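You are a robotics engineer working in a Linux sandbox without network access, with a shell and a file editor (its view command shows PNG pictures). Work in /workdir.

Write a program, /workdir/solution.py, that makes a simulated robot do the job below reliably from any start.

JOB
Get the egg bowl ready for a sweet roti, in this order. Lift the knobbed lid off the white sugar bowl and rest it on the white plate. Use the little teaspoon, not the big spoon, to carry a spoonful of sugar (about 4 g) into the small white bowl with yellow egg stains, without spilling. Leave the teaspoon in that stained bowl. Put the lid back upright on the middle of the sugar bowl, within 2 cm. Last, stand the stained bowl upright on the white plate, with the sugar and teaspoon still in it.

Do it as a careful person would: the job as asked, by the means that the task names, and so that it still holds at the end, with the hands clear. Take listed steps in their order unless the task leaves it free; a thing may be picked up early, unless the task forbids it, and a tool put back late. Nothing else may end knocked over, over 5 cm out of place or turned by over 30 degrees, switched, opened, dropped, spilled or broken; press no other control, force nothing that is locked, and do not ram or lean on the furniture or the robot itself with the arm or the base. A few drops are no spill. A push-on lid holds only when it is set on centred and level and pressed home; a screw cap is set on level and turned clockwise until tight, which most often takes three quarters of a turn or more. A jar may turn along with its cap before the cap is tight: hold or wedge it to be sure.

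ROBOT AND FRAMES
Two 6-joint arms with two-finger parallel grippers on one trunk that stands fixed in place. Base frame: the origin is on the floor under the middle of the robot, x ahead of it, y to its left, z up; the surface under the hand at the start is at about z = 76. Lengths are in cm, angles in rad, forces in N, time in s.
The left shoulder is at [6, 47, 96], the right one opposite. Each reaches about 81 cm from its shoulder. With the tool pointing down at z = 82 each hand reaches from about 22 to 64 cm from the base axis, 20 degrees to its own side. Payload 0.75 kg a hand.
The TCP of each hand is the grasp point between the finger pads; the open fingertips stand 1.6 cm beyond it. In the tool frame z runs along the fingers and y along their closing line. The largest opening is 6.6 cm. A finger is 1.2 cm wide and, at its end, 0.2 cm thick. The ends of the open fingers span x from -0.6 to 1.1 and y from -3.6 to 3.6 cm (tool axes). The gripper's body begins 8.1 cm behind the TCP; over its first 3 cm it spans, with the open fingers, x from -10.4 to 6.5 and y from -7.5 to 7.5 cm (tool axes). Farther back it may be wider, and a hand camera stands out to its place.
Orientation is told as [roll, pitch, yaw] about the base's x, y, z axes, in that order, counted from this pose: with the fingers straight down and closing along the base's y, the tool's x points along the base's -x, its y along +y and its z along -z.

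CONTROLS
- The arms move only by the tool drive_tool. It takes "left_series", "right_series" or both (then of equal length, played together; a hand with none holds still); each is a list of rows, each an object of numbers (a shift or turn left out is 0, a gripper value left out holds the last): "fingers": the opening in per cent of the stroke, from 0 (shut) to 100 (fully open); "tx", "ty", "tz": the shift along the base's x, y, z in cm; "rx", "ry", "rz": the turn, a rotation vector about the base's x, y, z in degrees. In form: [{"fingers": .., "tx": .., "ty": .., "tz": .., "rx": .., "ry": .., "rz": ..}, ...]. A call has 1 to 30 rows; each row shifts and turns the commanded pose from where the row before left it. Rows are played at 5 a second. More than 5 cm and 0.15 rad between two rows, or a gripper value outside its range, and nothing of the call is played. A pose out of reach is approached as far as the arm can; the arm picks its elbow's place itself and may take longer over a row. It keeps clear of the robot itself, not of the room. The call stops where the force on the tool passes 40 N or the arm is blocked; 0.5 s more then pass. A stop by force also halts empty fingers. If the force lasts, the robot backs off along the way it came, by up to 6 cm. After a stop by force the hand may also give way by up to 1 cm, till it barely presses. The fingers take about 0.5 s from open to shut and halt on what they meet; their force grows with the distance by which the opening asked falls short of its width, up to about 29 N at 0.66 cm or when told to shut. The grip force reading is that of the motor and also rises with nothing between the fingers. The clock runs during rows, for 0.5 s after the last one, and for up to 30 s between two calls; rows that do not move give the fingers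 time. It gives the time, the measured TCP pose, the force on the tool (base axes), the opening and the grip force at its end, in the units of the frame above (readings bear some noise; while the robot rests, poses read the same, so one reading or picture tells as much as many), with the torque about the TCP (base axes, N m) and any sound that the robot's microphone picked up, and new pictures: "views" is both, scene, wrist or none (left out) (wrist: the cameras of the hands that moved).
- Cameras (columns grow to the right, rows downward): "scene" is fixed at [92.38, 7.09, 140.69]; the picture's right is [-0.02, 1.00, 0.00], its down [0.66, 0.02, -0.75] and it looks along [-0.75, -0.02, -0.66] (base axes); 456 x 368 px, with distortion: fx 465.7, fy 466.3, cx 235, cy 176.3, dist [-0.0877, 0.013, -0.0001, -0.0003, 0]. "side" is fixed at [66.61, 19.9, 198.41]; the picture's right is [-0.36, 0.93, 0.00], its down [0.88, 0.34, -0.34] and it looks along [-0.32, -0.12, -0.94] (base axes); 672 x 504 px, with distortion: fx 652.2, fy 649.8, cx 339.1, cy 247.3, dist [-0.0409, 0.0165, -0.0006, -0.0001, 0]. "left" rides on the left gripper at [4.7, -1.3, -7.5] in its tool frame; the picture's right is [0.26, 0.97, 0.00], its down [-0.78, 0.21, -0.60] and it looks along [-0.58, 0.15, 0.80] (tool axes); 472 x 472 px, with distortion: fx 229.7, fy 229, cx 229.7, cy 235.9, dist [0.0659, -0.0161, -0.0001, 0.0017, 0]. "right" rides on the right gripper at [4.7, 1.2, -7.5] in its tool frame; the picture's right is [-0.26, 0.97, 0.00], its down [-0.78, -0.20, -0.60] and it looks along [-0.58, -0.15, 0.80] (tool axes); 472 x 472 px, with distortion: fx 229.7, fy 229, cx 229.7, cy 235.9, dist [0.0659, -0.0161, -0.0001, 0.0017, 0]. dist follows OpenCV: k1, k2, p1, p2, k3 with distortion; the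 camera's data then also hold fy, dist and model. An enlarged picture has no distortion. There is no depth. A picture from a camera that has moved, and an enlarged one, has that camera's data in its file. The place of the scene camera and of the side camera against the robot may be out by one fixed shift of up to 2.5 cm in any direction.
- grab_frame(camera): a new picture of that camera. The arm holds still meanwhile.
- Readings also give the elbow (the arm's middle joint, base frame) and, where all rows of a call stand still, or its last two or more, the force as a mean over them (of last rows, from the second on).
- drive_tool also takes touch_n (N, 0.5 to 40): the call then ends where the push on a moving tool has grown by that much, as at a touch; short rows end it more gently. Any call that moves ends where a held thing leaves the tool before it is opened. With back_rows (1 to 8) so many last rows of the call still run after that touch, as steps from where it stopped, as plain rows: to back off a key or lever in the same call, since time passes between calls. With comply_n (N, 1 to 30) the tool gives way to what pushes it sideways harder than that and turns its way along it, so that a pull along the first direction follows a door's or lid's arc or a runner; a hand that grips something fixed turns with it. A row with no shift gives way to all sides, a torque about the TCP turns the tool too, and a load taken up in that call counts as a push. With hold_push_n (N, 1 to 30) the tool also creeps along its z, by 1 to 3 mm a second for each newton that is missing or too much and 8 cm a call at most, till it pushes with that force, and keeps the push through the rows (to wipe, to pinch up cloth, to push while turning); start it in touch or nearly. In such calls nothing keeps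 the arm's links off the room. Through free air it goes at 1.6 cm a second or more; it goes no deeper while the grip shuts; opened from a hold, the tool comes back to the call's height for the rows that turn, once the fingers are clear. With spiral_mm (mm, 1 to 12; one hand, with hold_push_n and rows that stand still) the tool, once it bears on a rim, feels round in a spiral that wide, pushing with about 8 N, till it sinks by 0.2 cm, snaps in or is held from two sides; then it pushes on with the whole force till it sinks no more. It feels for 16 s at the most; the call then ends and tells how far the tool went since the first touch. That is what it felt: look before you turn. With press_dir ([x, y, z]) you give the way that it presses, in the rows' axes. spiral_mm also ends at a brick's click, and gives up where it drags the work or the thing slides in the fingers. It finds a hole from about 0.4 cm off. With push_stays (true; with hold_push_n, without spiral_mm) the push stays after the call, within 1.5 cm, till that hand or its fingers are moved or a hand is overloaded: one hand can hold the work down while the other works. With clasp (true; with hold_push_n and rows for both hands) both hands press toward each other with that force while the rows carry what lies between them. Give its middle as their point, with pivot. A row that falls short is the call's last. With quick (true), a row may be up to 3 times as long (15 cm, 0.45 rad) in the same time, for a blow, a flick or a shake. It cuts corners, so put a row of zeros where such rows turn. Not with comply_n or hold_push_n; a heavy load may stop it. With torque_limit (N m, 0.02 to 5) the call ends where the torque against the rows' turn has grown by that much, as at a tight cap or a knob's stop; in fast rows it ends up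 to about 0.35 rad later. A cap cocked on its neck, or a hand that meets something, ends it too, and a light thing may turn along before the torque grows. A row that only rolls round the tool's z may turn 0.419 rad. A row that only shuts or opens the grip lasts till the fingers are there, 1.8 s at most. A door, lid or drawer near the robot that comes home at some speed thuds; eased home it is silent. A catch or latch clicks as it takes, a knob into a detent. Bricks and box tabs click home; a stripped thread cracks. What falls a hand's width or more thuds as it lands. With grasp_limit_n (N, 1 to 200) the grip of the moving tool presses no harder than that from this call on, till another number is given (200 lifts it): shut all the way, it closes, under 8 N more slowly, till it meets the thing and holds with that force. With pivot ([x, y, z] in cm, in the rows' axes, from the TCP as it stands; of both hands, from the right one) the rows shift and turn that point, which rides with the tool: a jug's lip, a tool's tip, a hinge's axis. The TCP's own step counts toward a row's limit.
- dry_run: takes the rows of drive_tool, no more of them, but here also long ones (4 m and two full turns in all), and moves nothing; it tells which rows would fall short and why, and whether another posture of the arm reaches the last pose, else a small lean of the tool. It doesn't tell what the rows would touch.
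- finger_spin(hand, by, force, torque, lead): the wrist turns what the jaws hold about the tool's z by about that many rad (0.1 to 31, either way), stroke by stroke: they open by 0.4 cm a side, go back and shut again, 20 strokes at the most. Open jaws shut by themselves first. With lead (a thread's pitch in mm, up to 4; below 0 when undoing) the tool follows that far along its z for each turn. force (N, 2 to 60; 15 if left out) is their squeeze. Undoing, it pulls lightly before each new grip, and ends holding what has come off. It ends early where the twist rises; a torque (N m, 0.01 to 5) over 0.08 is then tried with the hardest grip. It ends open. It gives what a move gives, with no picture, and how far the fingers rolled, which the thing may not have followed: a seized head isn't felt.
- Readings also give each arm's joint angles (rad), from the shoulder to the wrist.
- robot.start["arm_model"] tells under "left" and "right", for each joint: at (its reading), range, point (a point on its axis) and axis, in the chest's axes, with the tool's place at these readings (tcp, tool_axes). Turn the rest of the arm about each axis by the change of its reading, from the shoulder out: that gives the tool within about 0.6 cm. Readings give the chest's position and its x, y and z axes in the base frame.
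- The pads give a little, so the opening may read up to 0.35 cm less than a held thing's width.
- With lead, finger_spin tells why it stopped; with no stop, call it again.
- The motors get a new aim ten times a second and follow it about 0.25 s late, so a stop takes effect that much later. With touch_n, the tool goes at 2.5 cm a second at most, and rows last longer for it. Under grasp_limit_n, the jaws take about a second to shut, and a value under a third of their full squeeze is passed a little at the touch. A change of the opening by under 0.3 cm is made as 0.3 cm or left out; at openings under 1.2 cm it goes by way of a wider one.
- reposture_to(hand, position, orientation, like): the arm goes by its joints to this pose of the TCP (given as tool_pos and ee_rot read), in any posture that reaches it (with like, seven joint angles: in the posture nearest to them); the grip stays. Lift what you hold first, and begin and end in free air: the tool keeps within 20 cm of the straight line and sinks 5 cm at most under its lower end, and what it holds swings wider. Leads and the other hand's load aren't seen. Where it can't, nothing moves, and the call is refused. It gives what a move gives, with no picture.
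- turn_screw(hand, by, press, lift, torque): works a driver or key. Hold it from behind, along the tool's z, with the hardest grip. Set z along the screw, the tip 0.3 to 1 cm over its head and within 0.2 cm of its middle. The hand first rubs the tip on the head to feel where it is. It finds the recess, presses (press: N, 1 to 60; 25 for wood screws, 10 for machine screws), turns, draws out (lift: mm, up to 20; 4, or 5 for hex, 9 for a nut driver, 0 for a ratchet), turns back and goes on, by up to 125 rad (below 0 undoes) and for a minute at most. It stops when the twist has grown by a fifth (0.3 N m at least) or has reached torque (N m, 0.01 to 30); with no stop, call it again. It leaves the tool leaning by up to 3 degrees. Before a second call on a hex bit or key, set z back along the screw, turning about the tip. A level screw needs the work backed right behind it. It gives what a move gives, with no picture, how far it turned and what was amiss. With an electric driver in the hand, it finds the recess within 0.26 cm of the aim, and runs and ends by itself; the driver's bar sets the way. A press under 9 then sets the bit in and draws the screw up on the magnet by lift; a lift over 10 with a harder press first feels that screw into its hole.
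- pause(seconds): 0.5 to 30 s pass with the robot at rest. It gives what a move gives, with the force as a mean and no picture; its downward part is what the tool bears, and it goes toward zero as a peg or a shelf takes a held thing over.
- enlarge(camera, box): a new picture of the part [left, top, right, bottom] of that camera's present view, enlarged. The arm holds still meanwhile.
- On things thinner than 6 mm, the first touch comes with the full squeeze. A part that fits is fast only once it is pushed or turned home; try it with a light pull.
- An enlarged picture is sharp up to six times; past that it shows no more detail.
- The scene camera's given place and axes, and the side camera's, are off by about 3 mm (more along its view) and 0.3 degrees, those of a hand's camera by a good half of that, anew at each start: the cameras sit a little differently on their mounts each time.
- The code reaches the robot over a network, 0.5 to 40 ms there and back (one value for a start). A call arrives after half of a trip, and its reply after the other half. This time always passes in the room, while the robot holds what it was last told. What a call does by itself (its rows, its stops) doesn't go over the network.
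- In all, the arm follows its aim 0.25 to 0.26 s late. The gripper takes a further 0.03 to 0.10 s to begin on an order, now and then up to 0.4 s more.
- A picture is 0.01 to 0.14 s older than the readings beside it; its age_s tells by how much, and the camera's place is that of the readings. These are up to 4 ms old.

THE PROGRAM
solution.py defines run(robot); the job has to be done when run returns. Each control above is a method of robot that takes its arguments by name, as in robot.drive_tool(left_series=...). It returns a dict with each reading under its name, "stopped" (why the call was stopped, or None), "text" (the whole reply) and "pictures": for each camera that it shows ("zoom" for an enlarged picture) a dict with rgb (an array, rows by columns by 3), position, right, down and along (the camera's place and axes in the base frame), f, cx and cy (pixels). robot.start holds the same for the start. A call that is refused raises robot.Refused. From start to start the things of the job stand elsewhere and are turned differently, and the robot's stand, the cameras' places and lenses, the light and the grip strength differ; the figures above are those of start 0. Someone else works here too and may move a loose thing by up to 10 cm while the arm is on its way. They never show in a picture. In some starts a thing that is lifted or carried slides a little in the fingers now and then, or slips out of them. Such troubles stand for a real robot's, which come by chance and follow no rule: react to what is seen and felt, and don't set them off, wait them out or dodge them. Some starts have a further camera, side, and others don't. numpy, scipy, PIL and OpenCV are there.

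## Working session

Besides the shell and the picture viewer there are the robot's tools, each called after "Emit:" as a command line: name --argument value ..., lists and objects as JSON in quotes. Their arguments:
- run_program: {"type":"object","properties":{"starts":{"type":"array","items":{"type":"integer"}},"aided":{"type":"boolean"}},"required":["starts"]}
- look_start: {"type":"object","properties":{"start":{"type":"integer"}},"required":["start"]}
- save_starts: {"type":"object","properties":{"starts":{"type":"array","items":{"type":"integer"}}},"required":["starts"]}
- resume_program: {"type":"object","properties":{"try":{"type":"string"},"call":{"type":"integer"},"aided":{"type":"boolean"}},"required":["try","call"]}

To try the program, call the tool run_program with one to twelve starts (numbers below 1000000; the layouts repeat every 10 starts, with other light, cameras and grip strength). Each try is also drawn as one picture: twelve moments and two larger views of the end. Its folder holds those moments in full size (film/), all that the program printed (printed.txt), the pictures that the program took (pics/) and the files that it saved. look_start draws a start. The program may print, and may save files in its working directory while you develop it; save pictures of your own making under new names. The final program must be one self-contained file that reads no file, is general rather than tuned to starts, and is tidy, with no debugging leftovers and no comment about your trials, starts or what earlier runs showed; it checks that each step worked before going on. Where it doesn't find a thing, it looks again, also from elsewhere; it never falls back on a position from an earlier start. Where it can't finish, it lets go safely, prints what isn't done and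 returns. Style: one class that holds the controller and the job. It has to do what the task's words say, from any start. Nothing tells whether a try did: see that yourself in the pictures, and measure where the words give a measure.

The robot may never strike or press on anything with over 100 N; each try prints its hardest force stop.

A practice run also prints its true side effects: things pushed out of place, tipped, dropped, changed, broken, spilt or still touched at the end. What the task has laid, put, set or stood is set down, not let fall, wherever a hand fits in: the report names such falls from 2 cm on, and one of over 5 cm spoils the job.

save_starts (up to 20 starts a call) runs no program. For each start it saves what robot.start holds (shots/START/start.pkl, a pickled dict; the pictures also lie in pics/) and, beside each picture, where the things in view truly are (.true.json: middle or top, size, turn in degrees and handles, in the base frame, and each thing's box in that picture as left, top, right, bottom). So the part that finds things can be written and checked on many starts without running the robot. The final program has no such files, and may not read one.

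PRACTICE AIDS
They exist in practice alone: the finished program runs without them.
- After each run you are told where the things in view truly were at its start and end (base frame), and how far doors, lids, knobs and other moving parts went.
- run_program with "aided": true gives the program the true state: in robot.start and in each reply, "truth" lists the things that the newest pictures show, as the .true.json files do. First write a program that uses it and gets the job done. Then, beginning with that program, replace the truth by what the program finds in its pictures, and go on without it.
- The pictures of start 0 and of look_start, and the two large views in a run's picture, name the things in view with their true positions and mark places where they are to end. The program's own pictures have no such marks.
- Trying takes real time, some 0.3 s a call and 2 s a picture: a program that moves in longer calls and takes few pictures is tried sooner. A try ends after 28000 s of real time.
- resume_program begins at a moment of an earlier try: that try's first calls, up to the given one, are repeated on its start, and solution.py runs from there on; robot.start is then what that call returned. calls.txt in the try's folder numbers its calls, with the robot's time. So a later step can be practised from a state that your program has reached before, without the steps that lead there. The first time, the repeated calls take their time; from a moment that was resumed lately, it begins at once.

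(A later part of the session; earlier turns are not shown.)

```bash
cd /workdir; sed -n 420,900p core.py
```

```text
        arm = self.arms[hand]
        arm.command = self.command_for(hand, self.read_joints(hand), 0)
        pose = self.forward(hand, arm.command)
        with suppress(self.robot.Refused):
            self.now = self.robot.reposture_to(
                hand=hand, position=pose[:3, 3].tolist(), like=np.insert(arm.command, 2, 0).tolist(),
                orientation=Rotation.from_matrix((pose @ DOWN)[:3, :3]).as_euler("xyz").tolist())

    def play(self, hand, commands):
        """Send joint commands as rows."""
        arm = self.arms[hand]
        rows, before = [], self.forward(hand, arm.command)
        for command in commands:
            pose = self.forward(hand, command)
            step = np.r_[pose[:3, 3] - before[:3, 3], np.degrees(rotation_between(before, pose))]
            parts = int(np.ceil(max(np.linalg.norm(step[:3]) / 4.8, np.linalg.norm(step[3:]) / 8.3, 1)))
            rows += [dict(zip(("tx", "ty", "tz", "rx", "ry", "rz"), (step / parts).tolist())) for _ in range(parts)]
            before = pose
        arm.command = commands[-1]
        while self.just_seen:
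            self.unsettle(self.just_seen.pop())
        for first in range(0, len(rows), 30):
            self.now = self.robot.drive_tool(**{hand + "_series": rows[first:first + 30]})
            if self.now["stopped"]:
                arm.command = None
                raise Setback("the %s arm was stopped: %s" % (hand, self.now["stopped"]))

    def follow(self, hand, keys, speed):
        """Go through true joint angles at up to `speed` cm a row, easing in and out and leading each joint's lag."""
        if self.arms[hand].command is None:
            self.anchor(hand)
        keys = np.vstack([self.read_joints(hand), np.array(keys) - self.offsets(hand)])
        length = np.r_[0, np.cumsum(np.linalg.norm(np.diff(keys, axis=0) * [55, 45, 30, 15, 18, 12], axis=1) + 1e-6)]
        count = int(np.ceil(1.5 * length[-1] / speed)) + 1
        calls = int(np.ceil(count / 28))
        part = np.arange(1, count // calls + 1) / (count // calls)
        for call in range(calls):
            along = length[-1] * (call + part * part * (3 - 2 * part)) / calls
            path = np.stack([np.interp(along, length, column) for column in keys.T], 1)
            commands, resting, way = [], self.read_joints(hand), np.zeros(6)
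            for point, ahead in zip(path, np.vstack([path[1:], path[-1]])):
                moves = np.abs(ahead - resting) > .0015
                way = np.where(moves, np.sign(ahead - resting), way)
                resting = np.where(moves, ahead, resting)
                commands.append(self.command_for(hand, point, way))
            self.play(hand, commands)

    def go(self, hand, keys, speed=3.0, within=2.0, free=True):
        """Follow joint angles. In free air the miss teaches the arm's bias, and is trimmed to `within` cm."""
        arm, goal = self.arms[hand], keys[-1]
        self.follow(hand, keys, speed)
        for trim in range(5 if free else 0):
            a, b = self.tool(hand), self.forward(hand, goal)
            miss = max(np.linalg.norm(a[:3, 3] - b[:3, 3]), 8 * np.linalg.norm(rotation_between(a, b)))
            if miss > 2:
                arm.command = None
                if trim:
                    raise Setback("the %s arm does not get where it should" % hand)
            else:
                lesson = (.4 if trim else .2) * np.clip(self.joints(hand) - goal, -.012, .012)
                arm.bias = np.clip(arm.bias + lesson, -BIAS_LIMIT, BIAS_LIMIT)
            if miss < within or trim == 4:
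                return
            self.follow(hand, [goal], .5)

    def grip(self, hand, opening, rows=3, force=200):
        series = [{"fingers": min(100 * opening / 6.6, 100)}] * rows
        self.now = self.robot.drive_tool(grasp_limit_n=force, **{hand + "_series": series})
        if self.now["stopped"]:
            self.arms[hand].command = None
        return self.now[hand + "_gripper_width"]

    # ------------------------------------------------------------------ estimate

    def forget(self, name, spread):
        slot = SLOTS[name]
        self.mean[slot] = 0
        self.cov[slot, :] = self.cov[:, slot] = 0
        self.cov[slot, slot] = np.diag(np.square(spread) + 1e-8)

    def put(self, name, pose, spread, holder=None):
        """Believe a thing to be at a pose, give or take `spread` in its own axes, riding with its holder."""
        local = inverse(self.frame(holder)) @ pose
        self.things[name] = SimpleNamespace(holder=holder, pose=local)
        self.forget(name, spread)

    def loosen(self, name, spread, about=None):
        """Allow for a thing having moved by `spread`, given in the axes of the pose `about`."""
        local = np.eye(4) if about is None else inverse(self.frame(name)) @ about
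        axes = local[:3, :3]
        ways = np.block([[axes, np.cross(local[:3, 3], axes.T).T], [np.zeros((3, 3)), axes]]) * spread
        self.cov[SLOTS[name], SLOTS[name]] += ways @ ways.T

    def frame(self, name, reading=None, state=None):
        """The pose of a hand or a thing."""
        state = self.mean if state is None else state
        if name is None:
            return np.eye(4)
        if name in HANDS:
            return self.tool(name, reading, state)
        thing = self.things[name]
        return self.frame(thing.holder, reading, state) @ thing.pose @ nudge(state[SLOTS[name]])

    def where(self, name, point=(0, 0, 0)):
        return apply(self.frame(name), point)

    def foot(self, name):
        return self.where(name, (0, 0, FOOT[name]))

    def slots(self, name):
        """The entries of the state that the pose of a camera, hand or thing depends on."""
        if name is None:
            return set()
        own = set(range(SLOTS[name].start, SLOTS[name].stop))
        if name in HANDS:
            return own | self.slots(name + " play")
        return own | (self.slots(self.things[name].holder) if name in self.things else set())

    def view(self, camera, picture):
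        placed = np.eye(4)
        u, _, v = np.linalg.svd(np.c_[picture["right"], picture["down"], picture["along"]])
        placed[:3, :3], placed[:3, 3] = u @ v, picture["position"]
        image = np.asarray(picture["rgb"], np.float32)
        view = SimpleNamespace(
            camera=camera, reading=self.now, image=image, smooth=cv2.GaussianBlur(image, (0, 0), 1.0),
            placed=inverse(self.read_pose(camera)) @ placed if camera in HANDS else placed,
            focal=np.array([picture["f"], picture.get("fy", picture["f"])]),
            centre=np.array([picture["cx"], picture["cy"]]), dist=np.array(picture.get("dist", np.zeros(5))),
            clear=np.zeros(image.shape[:2], np.float32))
        view.clear[3:-3, 3:-3] = 1
        if camera in HANDS:
            self.mask_fingers(view)
            self.loosen_play(camera)
        view.screens = [part for hand in HANDS if hand != camera for part in self.screens(hand, self.joints(hand))]
        view.edges = edge_field(image, 1.0)
        view.wide_edges = edge_field(image, 1.8) * view.clear[..., None]
        return view

    def mask_fingers(self, view):
        half = view.reading[view.camera + "_gripper_width"] / 2
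        for side in (-1, 1):
            finger = [(x, side * (half + y), z) for z, xs, ys in (
                (1.65, (-.35, .95), (-.05, .5)), (-3, (-1.5, 2.2), (-.05, 2.4)), (-5.8, (-2, 2.9), (-.05, 4.5)))
                for x in xs for y in ys]
            pixels = project(view, apply(inverse(view.placed), finger))
            cv2.fillConvexPoly(view.clear, cv2.convexHull(np.round(pixels).astype(np.int32)), 0)

    def screens(self, hand, joints):
        """Boxes round an arm, which may stand in a camera's way: the pose of each link, and its boxes' corners."""
        gripper = [*BODY_BOXES, *finger_boxes(self.now[hand + "_gripper_width"])]
        return [(pose, np.array([corners(box) for box in boxes]))
                for pose, boxes in zip(self.links(hand, joints), (LINK_BOXES[:1], LINK_BOXES[1:], gripper))]

    def unscreened(self, view, points, screens=None):
        """Which points no arm hides from a camera."""
        keep, eye = np.ones(len(points), bool), self.eye(view)[:3, 3]
        for pose, boxes in screens or view.screens:
            local = apply(inverse(pose), points)
            parts = (boxes[:, :, None] - local) / (apply(inverse(pose), eye) - local + 1e-9)
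            keep &= (np.maximum(parts.min(1).max(2), 0) > np.minimum(parts.max(1).min(2), 1)).all(0)
        return keep

    def loosen_play(self, hand):
        """What was learnt about the joints' play holds only near the posture in which it was seen."""
        arm, slot, joints = self.arms[hand], SLOTS[hand + " play"], self.read_joints(hand)
        keep = 0.0 if arm.seen_at is None else .97 * np.exp(-np.linalg.norm(joints - arm.seen_at) / 1.5)
        arm.seen_at = joints
        self.mean[slot] *= keep
        self.cov[slot, :] *= keep
        self.cov[:, slot] *= keep
        self.cov[slot, slot] += np.diag((1 - keep ** 2) * JOINT_PLAY ** 2)

    def eye(self, view, state=None):
        state = self.mean if state is None else state
        if view.camera in HANDS:
            return self.tool(view.camera, view.reading, state) @ view.placed
        error = state[SLOTS[view.camera]]
        return shift(*error[:3]) @ view.placed @ turn(*error[3:])

    def pixels(self, view, points):
        return project(view, apply(inverse(self.eye(view)), points))

    def unhidden(self, points, eye, poses):
        """Which points none of the round things at these poses hides from the eye."""
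        rays = points[:, None] + unit(eye - points)[:, None] * np.linspace(.3, 4.4, 60)[:, None] ** 2
        keep = np.ones(len(points), bool)
        for name in poses.keys() & self.shapes.keys():
            keep &= ~inside(self.shapes[name], apply(inverse(poses[name]), rays)).any(1)
        return keep

    def contour(self, name, eye, poses):
        """Points and normals, in its own frame, of what the eye sees of a thing's outline."""
        own = apply(inverse(poses[name]), eye)
        points, normals = spoon_outline(own) if name == "spoon" else round_outline(self.shapes[name], own)
        end_on = name == "spoon" and abs(unit(own)[0]) > .87
        keep = self.unhidden(apply(poses[name], points), eye, poses) & (not end_on)
        return points[keep], normals[keep]

    def outline(self, view, names, state):
        """The outlines of things in a view as far as other things leave them, and how they move with the state."""
        eye = self.eye(view, state)
        poses = {name: self.frame(name, view.reading, state) for name in self.things}
        parts = []
        for index, name in enumerate(names):
            seen = inverse(eye) @ poses[name]
            points, normals = self.contour(name, eye[:3, 3], poses)
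            ahead = apply(seen, points)[:, 2] > 2
            points, normals = points[ahead], normals[ahead]
            moves = np.zeros((len(points), 3, len(state)))
            for i in self.slots(name) | self.slots(view.camera):
                tried = state.copy()
                tried[i] += 1e-4
                moved = inverse(self.eye(view, tried)) @ self.frame(name, view.reading, tried)
                moves[:, :, i] = apply((moved - seen) / 1e-4, points)
            parts.append((apply(seen, points), normals @ seen[:3, :3].T, moves, np.full(len(points), index)))
        points, normals, moves, owner = (np.concatenate(part) for part in zip(*parts))
        pixels = project(view, points)
        lens = np.stack([(project(view, points + 1e-3 * axis) - pixels) / 1e-3 for axis in np.eye(3)], -1)
        across = unit(np.einsum("nij,nj->ni", lens, normals))
        return SimpleNamespace(points=points, moves=moves, owner=owner, pixels=pixels, across=across,
                               slope=np.einsum("ni,nij,njk->nk", across, lens, moves),
                               open=self.unscreened(view, apply(eye, points)))

    def find_edges(self, view, line, reach):
        """For each outline point: the way to the best edge across it, that edge's worth, and whether it is in sight."""
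        steps = np.arange(-reach - .5, reach + .51, .5)
        comb = line.pixels[:, None] + line.across[:, None] * steps[:, None]
        along = (line.across[:, ::-1] * [1, -1])[:, None]
        colours = sum(sample(view.smooth, comb + k * along) for k in (-1.5, 0, 1.5)) / 3
        rise = np.linalg.norm(colours[:, 2:] - colours[:, :-2], axis=2)
        agree = (sample(view.edges, comb[:, 1:-1]) * doubled(line.across)[:, None]).sum(2)
        peak = (rise[:, 1:-1] >= rise[:, 2:]) & (rise[:, 1:-1] > rise[:, :-2])
        worth = peak * np.clip(agree[:, 1:-1] / .6, 0, 1) * (sample(view.clear, comb[:, 2:-2]) > .99)
        best = (worth * rise[:, 1:-1] ** .3 * np.exp(-.5 * (steps[2:-2] / reach) ** 2)).argmax(1)
        rows = np.arange(len(best))
        a, b, c = (rise[rows, best + k] for k in range(3))
        gap = steps[best + 2] + .5 * np.clip(.5 * (a - c) / (a - 2 * b + c - 1e-6), -1, 1)
        sight = (sample(view.clear, line.pixels) > .99) & line.open
        return gap, worth[rows, best] * sight, sight

    def guesses(self, view, names, root):
        """A few states, out of all that are likely, at which the outlines lie best on the picture's edges."""
        line = self.outline(view, names, self.mean)
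        size = np.array(view.clear.shape[::-1])
        near = np.nonzero((np.abs(line.pixels - size / 2) < size / 2 + 40).all(1) & line.open)[0]
        if len(near) < 12:
            return []
        random = np.random.default_rng(0)
        near = random.permutation(near)[:160]
        _, sway, axes = np.linalg.svd(line.slope[near] @ root / np.sqrt(len(near)), full_matrices=False)
        count = int((sway > .5).sum())
        if sway[0] < 1:
            return [self.mean]
        sway, axes = sway[:count], root @ axes[:count].T
        moves = (line.moves[near] @ axes).reshape(-1, count).astype(np.float32)
        wanted = doubled(line.across[near])
        tries = random.normal(size=(int(np.clip(60 * np.prod(np.maximum(sway / 1.5, 1)), 400, 8000)), count)) * 1.2
        for step in (4, 3, 2, 1.4, 1, .7):
            points = line.points[near] + (tries.astype(np.float32) @ moves.T).reshape(len(tries), -1, 3)
            score = (sample(view.wide_edges, project(view, points)) * wanted).sum((1, 2)) - .5 * (tries ** 2).sum(1)
            leaders = []
            for i in np.argsort(-score)[:600]:
                if len(leaders) < 12 and all(np.linalg.norm((tries[i] - k) * sway) > max(step, 2.5) for k in leaders):
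                    leaders.append(tries[i])
            noise = random.normal(size=(len(leaders) * 60, count)) * np.minimum(.6, step / sway / np.sqrt(count / 2))
            tries = np.vstack([leaders, np.repeat(leaders, 60, 0) + noise])
        return [self.mean + axes @ leader for leader in leaders[:3]]

    def refine(self, view, names, state, root):
        """Draw the outlines onto the picture's edges, starting from a state."""
        z = np.linalg.solve(root, state - self.mean)
        for reach in (4, 3, 2):
            line = self.outline(view, names, self.mean + root @ z)
            gap, worth, sight = self.find_edges(view, line, reach)
            slope, begin = line.slope @ root, z
            for _ in range(4):
                miss = gap - slope @ (z - begin)
                weight = worth / (1 + (miss / (.3 * reach)) ** 2) / 2.0 ** 2
                sure = slope.T @ (slope * weight[:, None]) + np.eye(len(z))
                z = z + np.linalg.solve(sure, slope.T @ (weight * miss) - z)
        hit = worth * np.exp(-.5 * ((gap - slope @ (z - begin)) / 1.0) ** 2)
        total = np.bincount(line.owner, minlength=len(names))
        seen = np.bincount(line.owner, sight, len(names))
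        hits = np.bincount(line.owner, hit, len(names))
        return SimpleNamespace(state=self.mean + root @ z, cov=root @ np.linalg.solve(sure, root.T),
                               score=hit.sum() - .3 * sight.sum() - z @ z,
                               sight=dict(zip(names, seen / np.maximum(total, 1))), points=dict(zip(names, seen)),
                               match=dict(zip(names, hits / np.maximum(seen, 1))))

    def root(self):
        return np.linalg.cholesky(self.cov + 1e-10 * np.eye(len(self.mean)))

    def fit(self, view, names, hints=()):
        """The best agreement of the estimate with a picture; None if the things are out of its view."""
        root = self.root()
        fits = [self.refine(view, names, state, root) for state in (*self.guesses(view, names, root), *hints)]
        return max(fits, key=lambda fit: fit.score, default=None)

    def accept(self, fit):
        self.mean, self.cov = fit.state, (fit.cov + fit.cov.T) / 2

    def picture(self, camera):
        return self.view(camera, self.robot.grab_frame(camera=camera)["pictures"][camera])

    def close_up(self, whole, point, radius):
        """An enlarged picture of a fixed camera round a point; None if the point is out of its view."""
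        seen = apply(inverse(self.eye(whole)), point)
        middle, half = project(whole, seen), radius * whole.focal[0] / max(seen[2], 1)
        size = np.array(whole.clear.shape[::-1])
        if not ((middle > 0) & (middle < size)).all():
            return None
        box = np.r_[np.maximum(middle - half, 0), np.minimum(middle + half, size)].astype(int).tolist()
        return self.view(whole.camera, self.robot.enlarge(camera=whole.camera, box=box)["pictures"]["zoom"])

    # ------------------------------------------------------------------ search

    def riders(self, name):
        """A thing and what rests on it."""
        return [name] + [other for other, thing in self.things.items() if thing.holder == name]

    def edge_rating(self, view, name, base):
        """Rates places by how well a thing's outline lies on edges there."""
        poses = {name: base, **{part: base @ self.things[part].pose
                                for part in self.riders(name)[1:] if part in self.shapes}}

        def rate(eye, swept):
            eye = apply(base, (0, 0, 100)) if name == "spoon" else eye
            lines = [(poses[part], *self.contour(part, eye, poses)) for part in poses]
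            points = np.vstack([apply(pose, points) for pose, points, _ in lines])
            along = np.cross(np.vstack([normals @ pose[:3, :3].T for pose, _, normals in lines]), unit(points - eye))
            some = slice(None, None, len(points) // 50 + 1)
            pixels = swept(points[some])
            tangents = unit(swept(points[some] + .1 * along[some])[0] - pixels[0])
            return -np.einsum("oypk,ypk->oy", sample(view.wide_edges, pixels), doubled(tangents)) / pixels.shape[2]
        return rate

    def steel_rating(self, view, base, middle):
        """Rates places by how much a spoon there would be glinting steel with bare table on both sides."""
        scale = view.focal[0] / max(np.linalg.norm(self.eye(view)[:3, 3] - middle), 15)
        grey = view.image.mean(2)
        ground = cv2.medianBlur(grey.astype(np.uint8), int(2.8 * scale) * 2 + 1).astype(np.float32)
        fine, coarse = (cv2.GaussianBlur(grey, (0, 0), max(.6, .06 * scale) + more) for more in (0, .25 * scale))
        glint, contrast = (np.clip(cv2.GaussianBlur(image, (0, 0), max(.5, .12 * scale)), 0, 1) for image in (
            np.abs(fine - coarse) / (.06 * ground + 4), np.minimum(np.abs(grey - ground) / (.2 * ground + 12), 1)))
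        neutral = np.clip(2 - np.ptp(view.smooth, axis=2) / (.2 * view.smooth.max(2) + 8), 0, 1) * view.clear
        for name in self.things.keys() & self.shapes.keys():
            seen = apply(inverse(self.eye(view)) @ self.frame(name, view.reading), self.surfaces[name][::5] * 1.04)
            if seen[:, 2].min() > 2:
                cv2.fillConvexPoly(neutral, cv2.convexHull(np.round(project(view, seen)).astype(np.int32)), 0)
        steel = (.7 * glint + .3 * contrast) * neutral
        bare = (1 - .4 * (glint + contrast)) * neutral * np.clip(view.smooth.max(2) / 20 - 3, 0, 1)

        def rate(_, swept):
            handle, bowl, ends = (sample(steel, swept(apply(base, part))).mean(2)
                                  for part in (SPOON_SPINE, SPOON_HOLLOW, SPOON_BEYOND))
            sides = np.minimum(*(sample(bare, swept(apply(base, part))).mean(2) for part in SPOON_SIDES))
            return (handle + bowl + np.minimum(handle, bowl)) / 3 + .8 * np.minimum(sides / .7 - 1, 0) - .25 * ends
        return rate

    def scan(self, view, name, base, middle, reach):
        """The places within `reach` of a middle that suit a thing posed there as `base`, the best first."""
        eye = self.eye(view)
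        back, size = inverse(eye), np.array(view.clear.shape[::-1])
        yaws = np.arange(0, 2 * np.pi, np.pi / 36) if name == "spoon" else [0.0]
        turns = np.array([turn(z=yaw)[:3, :3].T for yaw in yaws])
        steps = np.linspace(-2, 2, 15)[1:] - 1 / 7
        offsets = np.stack(np.meshgrid(steps, steps), -1).reshape(-1, 2).astype(np.float32)
        cells = np.arange(-4 * np.ceil(reach / 4 - .5), reach + 2, 4)
        lying_spoon = name == "spoon" and base[2, 2] > .99
        rate = self.steel_rating(view, base, middle) if lying_spoon else self.edge_rating(view, name, base)

        def swept(cell, points):
            """The pixels of points under every offset and yaw round a cell."""
            pixels, *beside = (project(view, apply(back, points @ turns + cell + way)) for way in (0, *np.eye(3)[:2]))
            return pixels.astype(np.float32) + np.tensordot(offsets, (beside - pixels).astype(np.float32), 1)

        found = []
        for cell in (middle + [x, y, 0] for x in cells for y in cells if np.hypot(x, y) < reach + 2):
            centre = apply(back, cell)
            if centre[2] > 3 and (np.abs(project(view, centre) - size / 2) < .6 * size).all():
                score = rate(eye[:3, 3] - cell, partial(swept, cell))
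                best, yaw = np.unravel_index(score.argmax(), score.shape)
                found.append((score[best, yaw], shift(*cell + [*offsets[best], 0]) @ turn(z=yaws[yaw]) @ base))
        places = []
        for score, pose in sorted(found, key=lambda item: -item[0]):
            if all(np.abs(pose - other).max() > .8 for _, other in places):
                places.append((score, pose))
        return places

    def colouring(self, view, name):
        """The share of a round thing's visible surface that has its colour: yellow inside the bowl, else white."""
        eye, poses = self.eye(view)[:3, 3], {other: self.frame(other, view.reading) for other in self.things}
        points = self.surfaces[name][::3]
        if name == "bowl":
            points = points[(points[:, 2] < 5) & inside(self.shapes[name], points - [0, 0, .2])]
        elif name == "pot":
            points = points[~inside(self.shapes[name], points * [1.04, 1.04, 1])]
        points = apply(poses[name], points)
        pixels = self.pixels(view, points[self.unhidden(points, eye, poses) & self.unscreened(view, points)])
        colours = sample(view.smooth, pixels[sample(view.clear, pixels) > .99]) if len(pixels) else []
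        if len(colours) < 10:
            return 0.0
        red, green, blue = colours.T
        tint = np.ptp(colours, axis=1) / (colours.max(1) + 1)
        if name == "bowl":
            return float(np.mean((tint > .2) & (green > blue) & (red > .9 * green)))
        return float(np.mean((tint < .22) & (colours.max(1) > 70)))

    def unsettle(self, name, far=False):
        """Allow for a held thing sliding in the fingers, and for any other lying a little off."""
        for part in self.riders(name) if far else [name]:
            holder = self.things[part].holder
            if holder in HANDS:
                self.loosen(part, (3.5 if far else 1) * SLIDE, self.tool(holder))
            elif part == "spoon":
                self.loosen(part, (3.5 if far else 1) * (LEANING if holder else LYING))
            else:
                self.loosen(part, (12 if far else 1) * NUDGE)

    def glints(self, view, state):
        """A state, changed so that the spoon lies where steel glints near its place on the table."""
        with self.supposing(state):
            places = self.scan(view, "spoon", np.eye(4), np.r_[self.where("spoon")[:2], TABLE], 2)
        for _, pose in places[:1]:
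            change, hint = inverse(self.things["spoon"].pose) @ pose, state.copy()
            hint[SLOTS["spoon"]] = *change[:3, 3], *rotation_between(np.eye(4), change)
            yield hint

    def patient_fit(self, view, names):
        """A fit in which a thing that matches poorly, and was not just seen, may be farther off than expected."""
        fit = self.fit(view, names)
        for name in sorted(set(names) - self.just_seen):
            lying = name == "spoon" and self.things[name].holder is None
            restless = name in {"spoon", *self.held()}
            enough = 30 if restless else 55
            if fit and fit.points[name] > enough and fit.match[name] < SURE[name] + .1 * restless + .07 * lying:
                cov = self.cov.copy()
                self.unsettle(name, far=True)
                wider = self.fit(view, names, self.glints(view, fit.state) if lying else ())
                bar = max(FOUND[name], fit.match[name] + .08)
                if wider and wider.points[name] > enough and wider.match[name] > bar:
                    fit = wider
                else:
                    self.cov = cov
        return fit

    def observe(self, view):
        """Correct the estimate by a picture. Returns the things that it shows where they are believed to be.

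        The view notes those that it should show as `plain`, and those of them that are not there as `missing`.
        """
        names, view.plain, view.missing = list(self.things), set(), set()
        while names:
            fit = self.patient_fit(view, names)
            if fit is None:
                break
            view.plain |= {name for name in names if fit.points[name] > 30}
            astray = [name for name in names if fit.points[name] > 10 and fit.match[name] < .28]
            if not astray:
                seen = {name for name in names if fit.points[name] > 15 and fit.match[name] > SURE[name]}
                if seen:
                    self.accept(fit)
                    self.just_seen |= seen & view.plain
                    for name in set(names) - self.just_seen:
                        if fit.points[name] > 15:
                            self.unsettle(name)
                if view.camera in HANDS and any(self.things[name].holder not in HANDS for name in seen):
                    self.arms[view.camera].sighted = True
                return seen
            view.missing |= view.plain.intersection(astray)
            names = [name for name in names if name not in astray]
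        return set()

    def hideouts(self, name, anywhere):
        """Where a thing may be: (its pose there, round which point, how far off, how unsure, on what)."""
        flat, askew = [.4, .4, .01, 0, 0, 0], [.4, .4, .3, .08, .08, 0]
        if name == "spoon":
            flat, askew = 2 * LYING + [0, .1, 0, 0, 0, 0], 2 * LEANING
        base = shift(z=-FOOT[name])
        if anywhere:
            return [(base, WORK_MIDDLE, 40, flat, None)]
```

```bash
cd /workdir; sed -n 900,1350p core.py
```

```text
            return [(base, WORK_MIDDLE, 40, flat, None)]
        last = upright(self.frame(name))
        base = turn(z=bearing(last[:, 0])) @ base
        places = [(base, np.r_[last[:2, 3], TABLE], 16, flat, None)]
        if name in ("lid", "bowl"):
            places.append((shift(z=SEAT["plate"]) @ base, self.where("plate"), 2, flat, "plate"))
            places.append((shift(z=1.3) @ base, self.where("plate"), 6, askew, "plate"))
        if name == "lid":
            places.append((np.eye(4), self.where("pot"), 1, askew, "pot"))
        if name == "spoon":
            places += [(spoon_pose((0, 0, 0), 0, *lean), self.where(vessel), 1, askew, vessel)
                       for vessel, lean in LEANS.items() if np.linalg.norm((last - self.frame(vessel))[:2, 3]) < 16]
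        return places

    @contextmanager
    def supposing(self, state=None):
        """Work with a state, and leave the estimate as it was."""
        before = self.things, self.mean, self.cov
        self.things, self.cov = dict(self.things), self.cov.copy()
        self.mean = (self.mean if state is None else state).copy()
        try:
            yield
        finally:
            self.things, self.mean, self.cov = before

    def try_out(self, view, name, pose, spread, holder=None):
        """Suppose a thing to be near a pose. Returns the share of its outline that then lies on edges, and its pose."""
        with self.supposing():
            self.put(name, pose, spread, holder)
            fit = self.fit(view, [part for part in self.riders(name) if part == name or part in self.shapes])
            if fit is None or fit.sight[name] < .4 or fit.points[name] < (75 if name == "spoon" else 30):
                return None
            self.mean = fit.state
            if name != "spoon" and self.colouring(view, name) < .6:
                return None
            match = sum(fit.match[part] * fit.points[part] for part in fit.match) / sum(fit.points.values())
            return SimpleNamespace(match=match, merit=match * fit.sight[name] ** .3, state=fit.state,
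                                   pose=self.frame(name), spread=spread, holder=holder)

    def spoon_merit(self, view, size, point):
        """How well a spoon of this size, on the table near a point, agrees with a picture's steel and edges."""
        tries = [(score, self.try_out(view, "spoon", place, 2 * LYING))
                 for score, place in self.scan(view, "spoon", size, np.r_[point[:2], TABLE], 3)[:2]]
        return max((score + (tried.match if tried else 0) for score, tried in tries), default=0)

    def littleness(self, view, point, merit):
        """By how much the teaspoon's merit near a point beats the big spoon's, in this picture and in all so far."""
        self.size_votes.append((point, merit - self.spoon_merit(view, BIG_SPOON, point)))
        votes = [vote for place, vote in self.size_votes if np.linalg.norm(place - point) < 5]
        return min(votes[-1], sum(votes))

    def shows_whole(self, view, pose):
        """Whether a picture is sharp and wide enough to tell the size of a spoon at this pose."""
        ends = apply(pose, [(-9, 0, 0), (9, 0, 1)])
        return (view.focal[0] > 5 * np.linalg.norm((self.eye(view) - pose)[:3, 3])
                and sample(view.clear, self.pixels(view, ends)).min() > .99 and self.unscreened(view, ends).all())

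    def is_taken(self, name, pose):
        """Whether a round thing at this place on the table would stand inside another."""
        return any(np.linalg.norm((self.frame(other) - pose)[:2, 3]) < .75 * (RADIUS[name] + RADIUS[other])
                   for other in RADIUS.keys() & self.things.keys() - {name} if self.things[other].holder is None)

    def candidates(self, view, name, anywhere):
        """Places at which a picture shows a thing. A spoon on the table must be clearly one, and the little one."""
        for base, middle, reach, spread, holder in self.hideouts(name, anywhere):
            for score, place in self.scan(view, name, base, middle, reach)[:2 if holder else 4]:
                tried = self.try_out(view, name, place, spread, holder)
                if tried is None or tried.match < FOUND[name]:
                    continue
                if holder:
                    yield tried
                elif name != "spoon":
                    if not self.is_taken(name, tried.pose) and (tried.merit > FOUND[name] + .1 or not anywhere):
                        yield tried
                elif score > .55 and score + tried.match > 1.15 and self.shows_whole(view, tried.pose):
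                    margin = self.littleness(view, place[:3, 3], score + tried.match)
                    tried.merit = .4 * (score + tried.match + margin)
                    if margin > 0:
                        yield tried

    def find(self, view, name, anywhere=False):
        """Search a picture for a thing and take up its new place. Returns whether it was found."""
        with self.supposing():
            self.expect_riders(name)
            best = max(self.candidates(view, name, anywhere), key=lambda tried: tried.merit, default=None)
        if best:
            self.expect_riders(name)
            with self.supposing(best.state):
                local = inverse(self.frame(best.holder)) @ best.pose
            spread = np.maximum(best.spread, [.5, .5, 0, 0, 0, 0] if best.holder else [4, 4, 0, 0, 0, 0])
            self.put(name, self.frame(best.holder) @ local, spread, best.holder)
            best.state[SLOTS[name]] = 0
            self.accept(self.refine(view, [name], best.state, self.root()))
        return best is not None

    def expect_riders(self, name):
        """Allow for what rests on a thing having shifted; at first the lid is on the pot."""
        for rider in self.riders(name)[1:]:
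            self.unsettle(rider, far=True)
        if name == "pot" and "lid" not in self.things:
            self.put("lid", np.eye(4), [.08, .08, .02, .005, .005, 0])
            self.things["lid"].holder = "pot"

    def lookout(self, hand, point, distance=30):
        """Joint angles from which a hand's camera looks at a point, as steeply as the arm's reach allows."""
        ray = np.array([4.7, 0, -7.5]) + distance * np.array([-.26, 0, .965])
        for tilt in np.radians([0, 10, 20, 30, 40, 50]):
            joints = self.solve(hand, self.aim(hand, ray, point, tilt))
            if self.room(hand, joints) > .3:
                return joints
        return None

    def close_ups(self, point, radius=15, besides=None):
        for whole in self.fixed:
            view = whole.camera != besides and self.close_up(whole, point, radius)
            if view:
                yield view

    def views_of(self, points, besides=None):
        """Pictures of places from wherever they can be had: the fixed cameras, then the free hands."""
        for point in points:
            yield from self.close_ups(point, 17, besides)
        for point in points if len(points) > 1 else points[0] + np.array([(0, 0, 0), (-3, 10, 0), (-3, -10, 0)]):
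            for hand in sorted(HANDS, key=lambda hand: np.linalg.norm(point - self.arms[hand].shoulder)):
                joints = self.lookout(hand, point)
                if hand not in (*self.grips, besides) and joints is not None and self.make_way(hand, joints):
                    self.travel(hand, joints)
                    yield self.picture(hand)

    def confirm(self, name, views):
        """Go through pictures until one shows a thing, in its place or elsewhere. Returns whether one did.

        A thing that fell, or that the fingers missed, is doubted: it has to be discovered anew.
        """
        return any(name in self.observe(view) - self.doubted
                   or name in (view.plain | self.doubted) - self.held() and self.discover(view, name) for view in views)

    def shows_teaspoon(self, view):
        """Whether a picture shows a spoon where the teaspoon is believed to be, and not rather the big one."""
        if "spoon" not in self.observe(view):
            return False
        point = self.where("spoon")
        return self.things["spoon"].holder is not None or self.shows_whole(view, self.frame("spoon")) and (
            self.littleness(view, point, self.spoon_merit(view, np.eye(4), point)) > 0)

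    def discover(self, view, name, anywhere=False):
        """Find a thing in a picture. The teaspoon counts only if another camera then shows it there too."""
        before = dict(self.things), self.mean.copy(), self.cov.copy()
        if not self.find(view, name, anywhere):
            return False
        if name != "spoon" or any(map(self.shows_teaspoon, islice(self.views_of([self.foot(name)], view.camera), 4))):
            self.doubted.discard(name)
            return True
        self.things, self.mean, self.cov = before
        return False

    def search(self, name):
        """Look for a thing all over the work area."""
        wide = [] if name == "spoon" else self.close_ups(WORK_MIDDLE, 36)
        for view in chain(wide, self.views_of(WORK_TILES)):
            self.observe(view)
            if self.discover(view, name, anywhere=True):
                return
        raise Setback("the %s was not found" % LABELS[name])

    def locate(self, name):
        """Make sure where a thing is, and note that there is table under it."""
        if name not in self.things or not self.confirm(name, self.views_of([self.foot(name)])):
            self.search(name)
        if self.things[name].holder is None:
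            feet = [(-6.2, 0, 0), (4.2, 0, 0)] if name == "spoon" else [
                apply(turn(z=angle), (.8 * PROFILES[name][1][0], 0, 0)) for angle in np.arange(8) * np.pi / 4]
            self.table_points += list(self.where(name, feet)[:, :2])

    def review(self, view, *needed):
        """Take in a picture, and look closer at what it misses. Returns the things that are not where they were."""
        carried = {part for name in self.held() for part in self.riders(name)}
        before = {name: self.foot(name) for name in self.things if name not in carried}
        seen, gone = self.observe(view), []
        for name in [name for name in before if name in view.missing or name in needed and name not in seen]:
            lacking = name in view.missing and name in needed
            if not self.confirm(name, chain(self.close_ups(before[name], 17), [view])) and lacking:
                gone.append(name)
        shifts = np.array([self.foot(name) - foot for name, foot in before.items()])
        apart = np.linalg.norm(shifts - np.median(shifts, axis=0), axis=1)
        return gone + [name for name, distance in zip(before, apart)
                       if distance > 1.2 and (name in needed or self.things[name].holder is None)]

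    def watch(self, hand, *needed):
        """Look with a hand's camera; nothing may have been moved since the way was planned."""
        for name in self.review(self.picture(hand), *needed):
            raise Setback("the %s is not where it was" % LABELS[name])

    def sight_in(self, hand):
        """Let a hand's camera see known things from well above, which tells where the hand truly is."""
        names = sorted(self.things, key=lambda name: np.linalg.norm(self.where(name) - self.arms[hand].shoulder))
        for name, distance in product(names, (30, 25)):
            joints = self.lookout(hand, self.foot(name), distance)
            if not self.arms[hand].sighted and joints is not None and self.make_way(hand, joints):
                self.travel(hand, joints)
                self.observe(self.picture(hand))
        if not self.arms[hand].sighted:
            raise Setback("the %s hand's camera shows nothing known" % hand)

    # ------------------------------------------------------------------ planning

    def held(self):
        return {grip.name for grip in self.grips.values()}

    def cloud(self, without=()):
        """Points on the things and on the robot's own deck."""
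        return np.vstack([DECK_EDGE, *(apply(self.frame(name), self.surfaces[name])
                                       for name in self.things if name not in without)])

    def clearance(self, hand, keys, opening, touching=()):
        """The least gap round the gripper along joint angles; its fingers may come near the things it is touching."""
        others, everything = self.cloud({*touching, *self.held()}), self.cloud(self.held())
        boxes = [(corners(box), everything) for box in BODY_BOXES]
        boxes += [(corners(box), others) for box in finger_boxes(opening)]
        least = 5.0
        for joints in keys:
            pose = self.forward(hand, joints)
            for (low, high), points in boxes:
                local = apply(inverse(pose), points)
                least = min(least, np.maximum(low - local, local - high).max(1).min())
                if high[2] < -2 or not touching:
                    least = min(least, apply(pose, list(product(*zip(low, high))))[:, 2].min() - TABLE)
        return least

    def load_gap(self, name, poses):
        """The least gap between a thing at these poses and the other things."""
        tree = cKDTree(self.cloud(self.riders(name)))
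        return min(tree.query(apply(pose, self.surfaces[name][::2]), distance_upper_bound=3)[0].min() for pose in poses)

    def load_passes(self, hand, keys):
        """Whether what a hand holds stays clear of the table and the other things along joint angles."""
        name, poses = self.grips[hand].name, [self.forward(hand, joints) @ self.in_hand(hand) for joints in keys]
        lowest = min(apply(pose, self.surfaces[name])[:, 2].min() for pose in poses)
        return min(lowest - TABLE, self.load_gap(name, poses)) > 1.5

    def ease(self, hand, keys, opening, touching):
        """How comfortable joint angles are, by reach and by clearance; below zero if they will not do."""
        if keys is None or min(self.room(hand, joints) for joints in keys) < .02:
            return -1.0
        gap = self.clearance(hand, keys, opening, touching)
        return -1.0 if gap < .3 else min(.45, *(self.room(hand, joints) for joints in keys)) + .15 * min(gap, 1.5)

    def lid_grasp(self, hand, tilt):
        return self.aim(hand, (.27, 0, .55), self.where("lid", (0, 0, 8.8)), tilt)

    def rim_grasp(self, hand, tilt, spin, swing):
        heading = self.heading(hand, self.where("bowl")) + swing
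        wall = self.where("bowl") + apply(turn(z=heading), (-5.42, 0, 4.55))
        return tool_pose(wall, heading, tilt, spin) @ shift(-.27, 0, -1.0)

    def handle_grasp(self, along, tilt, spin=0.0, lean=0.0):
        """The fingers on the edges of the spoon's handle, rolled partly with it, as deep as the table lets them go."""
        spoon = self.frame("spoon")
        roll = np.arctan2(spoon[2, 1], spoon[2, 2])
        pose = (turn(x=roll) @ shift(along, 0, np.interp(along, SPOON[:, 0], SPOON[:, 2])) @ turn(x=lean - .5 * roll)
                @ tool_pose((0, 0, 0), 0, tilt, spin) @ shift(-.27, 0, -1.2))
        tips = [(x, side * (OPENING["spoon"] / 2 + .2), 1.55) for x in (.8, -.23) for side in (-1, 1)]
        return spoon @ turn(x=-roll) @ pose @ shift(z=apply(pose, tips)[:, 2].min() / -pose[2, 2])

    def approach(self, grasp):
        """Poses on the way to a grasp."""
        return [shift(z=8) @ grasp @ shift(z=-3), grasp @ shift(z=-4), grasp @ shift(z=-1.5), grasp]

    def level(self, hand, held, spin, point, target, pitch=0.0):
        """The outward pose that brings a point of a held thing to a target, the thing level or pitched by so much."""
        up = turn(z=-spin)[:3, :3] @ held[:3, :3] @ [-np.sin(pitch), 0, np.cos(pitch)]
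        twist = up[0] * up[1] / (up[0] ** 2 + .02)
        tilt = np.arctan2(-up[0] * np.hypot(1, twist), -up[2])
        return self.aim(hand, apply(held, point), target, tilt, spin + np.arctan(twist))

    def in_hand(self, hand):
        return inverse(self.tool(hand)) @ self.frame(self.grips[hand].name)

    def standing(self, hand, name, held, spin, foot):
        return self.level(hand, held, spin, (0, 0, FOOT[name]), foot)

    def carrying(self, hand, foot, _=0):
        """The hand's pose in which the lid or the bowl that it holds is upright with its foot at a point."""
        return self.standing(hand, self.grips[hand].name, self.in_hand(hand), self.grips[hand].spin, foot)

    def seat(self, support):
        """The point on which a thing is to stand: on another thing, or as given on the table."""
        return self.where(support, (0, 0, SEAT[support])) if isinstance(support, str) else support

    def plan_move(self, name, support):
        """The easiest way for one hand to take the lid or the bowl and stand it on a support, if there is one."""
        if name == "lid":
            options = [(hand, partial(self.lid_grasp, hand, tilt), 0.0, .1 * tilt)
                       for hand, tilt in product(HANDS, np.radians(np.arange(22, 65, 6)))]
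        else:
            options = [(hand, partial(self.rim_grasp, hand, tilt, spin, swing), spin,
                        1.5 * tilt + .2 * abs(swing) + .03 * (spin * MIRROR[hand][0] > 0))
                       for hand, tilt, spin, swing in product(HANDS, np.radians([18, 25, 32]), (np.pi / 2, -np.pi / 2),
                                                              (0, .6, -.6))]
        best = None
        for hand, grasp, spin, cost in options:
            held = inverse(grasp()) @ self.frame(name)
            down = self.joint_path(hand, [self.standing(hand, name, held, spin, self.seat(support))])
            pick = self.joint_path(hand, self.approach(grasp()))
            ease = self.ease(hand, down and pick and pick + down, OPENING[name], (name, *self.supports(name, support)))
            if ease > 0 and (best is None or ease - cost > best[0]):
                best = ease - cost, hand, grasp, spin
        return best and best[1:]

    def supports(self, name, support):
        return [other for other in (self.things[name].holder, support) if isinstance(other, str)]

    def inland(self, point):
        """How far a point lies inside the part of the table on which things were seen to stand."""
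        return cv2.pointPolygonTest(cv2.convexHull(np.array(self.table_points, np.float32)), point[:2], True)

    def free_spots(self, name, radius):
        """Points of the table that are well clear of the other things."""
        tree = cKDTree(self.cloud(self.riders(name))[:, :2])
        spots = (np.array([x, y, TABLE]) for x, y in product(np.arange(24, 62, 1.5), np.arange(-36, 40, 1.5)))
        return [spot for spot in spots if self.inland(spot) > -.5 and tree.query(spot[:2])[0] > radius]

    def plan_shift(self, name, *points):
        """A free spot of the table, as near as may be to all these points, and a way to bring a thing there."""
        spots = sorted(self.free_spots(name, {"lid": 5, "bowl": 7}[name]),
                       key=lambda spot: np.linalg.norm(spot - points, axis=1).max())
        for spot in spots[:12]:
            plan = self.plan_move(name, spot)
            if plan:
                return plan, spot
        raise Setback("the %s is out of reach" % LABELS[name])

    # ------------------------------------------------------------------ handling

    def raised(self, hand, joints, height):
        """The same posture with the shoulder lifted until the TCP is about this high."""
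        point = self.forward(hand, joints)[:3, 3]
        angle = max(height - point[2], 0) / np.linalg.norm((point - self.arms[hand].shoulder)[:2])
        limits = (self.arms[hand].limits + [.03, -.03]).T + self.offsets(hand)
        return np.clip(joints + angle * np.array([0, -1, 0, 0, np.cos(joints[3]), 0]), *limits)

    def travel(self, hand, goal):
        """Go to joint angles over the top of everything; with a load, no higher than is needed."""
        start = self.joints(hand)
        far = np.linalg.norm((self.forward(hand, goal) - self.tool(hand))[:2, 3]) > 5
        need = min(2.5, self.clearance(hand, [start, goal], 6.6) - .2)
        for height in TABLE + np.array([0, 10, 14, 18, 23, 29])[far * (1 + (hand not in self.grips)):]:
            keys = between([start, self.raised(hand, start, height), self.raised(hand, goal, height), goal], .08)
            if self.clearance(hand, keys, 6.6) > need and (hand not in self.grips or self.load_passes(hand, keys)):
                break
        self.go(hand, keys[1:], 4.0)

    def travel_to(self, hand, pose):
        keys = self.joint_path(hand, [pose])
        if keys is None:
            raise Setback("the %s arm does not reach" % hand)
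        self.travel(hand, keys[0])

    def slide(self, hand, pose, speed=1.5, within=2.0, free=True):
        """Go straight to a pose near by."""
        start = self.tool(hand)
        length, angle = np.linalg.norm([(pose - start)[:3, 3], rotation_between(start, pose)], axis=1)
        poses = [blend(start, pose, part) for part in np.linspace(0, 1, int(max(length / 1.5, angle / .1)) + 2)[1:]]
        self.go(hand, self.keys(hand, poses), speed, within, free)

    def park(self, hand):
        """Draw a hand back to its shoulder, and farther out if its arm would hide the work from a fixed camera."""
        near, far = (self.solve(hand, self.outward(hand, np.array([x, -y * MIRROR[hand][0], 102]), 0))
                     for x, y in ((25, 38), (20, 63)))
        shown = [sum(self.unscreened(view, WORK_GRID, self.screens(hand, joints)).mean() for view in self.fixed)
                 for joints in (near, far)]
        goal = far if shown[1] > shown[0] + .04 else near
        if np.abs(goal - self.joints(hand)).max() > .15:
            self.travel(hand, goal)

    def make_way(self, hand, joints=None):
        """Park the other hand if it is free. Returns whether this hand can then go to these joint angles."""
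        other = HANDS[hand == "left"]
        if other not in self.grips:
            self.park(other)
        return joints is None or np.linalg.norm((self.forward(hand, joints) - self.tool(other))[:3, 3]) > 22

    def pick(self, hand, name, grasp, spin=0.0):
        """Close in on a thing, looking at each stage, and take it."""
        self.make_way(hand)
        self.sight_in(hand)
        keys = self.joint_path(hand, self.approach(grasp()))
        if keys is None:
            raise Setback("the %s is out of reach" % LABELS[name])
        self.travel(hand, keys[0])
        self.watch(hand, name)
        self.grip(hand, OPENING[name])
        for stage, within in ((1, .35), (2, .18)):
            self.slide(hand, self.approach(grasp())[stage], 2.0, within)
            self.watch(hand, name)
        if name == "spoon" and self.things[name].holder is None:
            self.touch_down(hand, grasp())
        else:
            self.slide(hand, grasp(), .8, .18)
        tool, pose = self.tool(hand), self.frame(name)
        width = self.grip(hand, 0, 5, SQUEEZE[name])
        if not WIDTHS[name][0] < width < WIDTHS[name][1]:
            self.doubted.add(name)
            self.let_go(hand, OPENING[name])
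            raise Setback("the fingers missed the %s" % LABELS[name])
        aside = (inverse(tool) @ grasp())[1, 3]
        self.put(name, self.tool(hand) @ shift(y=-aside) @ inverse(tool) @ pose, np.zeros(6), hand)
        self.loosen(name, [.15, .1, .15, .08 if name == "bowl" else .04, .04, .02], self.tool(hand))
        self.loosen(name, [0, 0, 0, .1 * (name == "spoon"), 0, 0])
        self.grips[hand] = SimpleNamespace(name=name, spin=spin, width=width, for_scooping=False)

    def touch_down(self, hand, pose):
        """Feel for the table with the fingertips near a pose, and end so that they would just clear it when shut."""
        self.slide(hand, shift(z=1) @ pose, 1.0)
        felt = []
        for height in np.arange(.55, -1, -.22):
            self.slide(hand, shift(z=height) @ pose, .5, free=False)
            felt.append((self.now[hand + "_wrist_force"][2], self.tool(hand)[2, 3] - pose[2, 3] - height))
            push, lag = np.subtract(felt[-1], np.min(felt, axis=0))
            if push / 5 + lag / .15 > 3.2:
                break
        height += felt[-1][1] + .08 - OPENING["spoon"] / 2 * abs(pose[2, 1])
        self.slide(hand, shift(z=height) @ pose, .5, free=False)

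    def holds(self, hand):
        return self.now[hand + "_gripper_width"] > .4 * self.grips[hand].width

    def check_grip(self, hand):
        if not self.holds(hand):
            raise Setback("the %s slipped out" % LABELS[self.grips[hand].name])

    def let_go(self, hand, opening):
        """Open the fingers, draw them back, and open them fully well above."""
        self.grip(hand, opening)
        self.slide(hand, self.tool(hand) @ shift(z=-3.5), free=False)
        self.go(hand, [self.raised(hand, self.joints(hand), self.tool(hand)[2, 3] + 7)])
        self.grip(hand, 6.6, 1)

    def release(self, hand, pose, spread, holder):
        """Let go of a thing that then lies at about this pose."""
        grip = self.grips.pop(hand)
        self.put(grip.name, pose, spread, holder)
        self.let_go(hand, grip.width + 1.3)

    def route(self, hand, name, pose_at, goal, near, rises=RISES):
        """Joint angles that carry a thing, as low as is safe, to a little over a goal; None if there is no way.

        pose_at gives the hand's pose from the place of the thing's foot and the part of its turn that is made.
        The spoon may make that turn after its way across, along it, or before it.
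        """
        start, evenly = self.foot(name), np.linspace(0, 1, 21)
```

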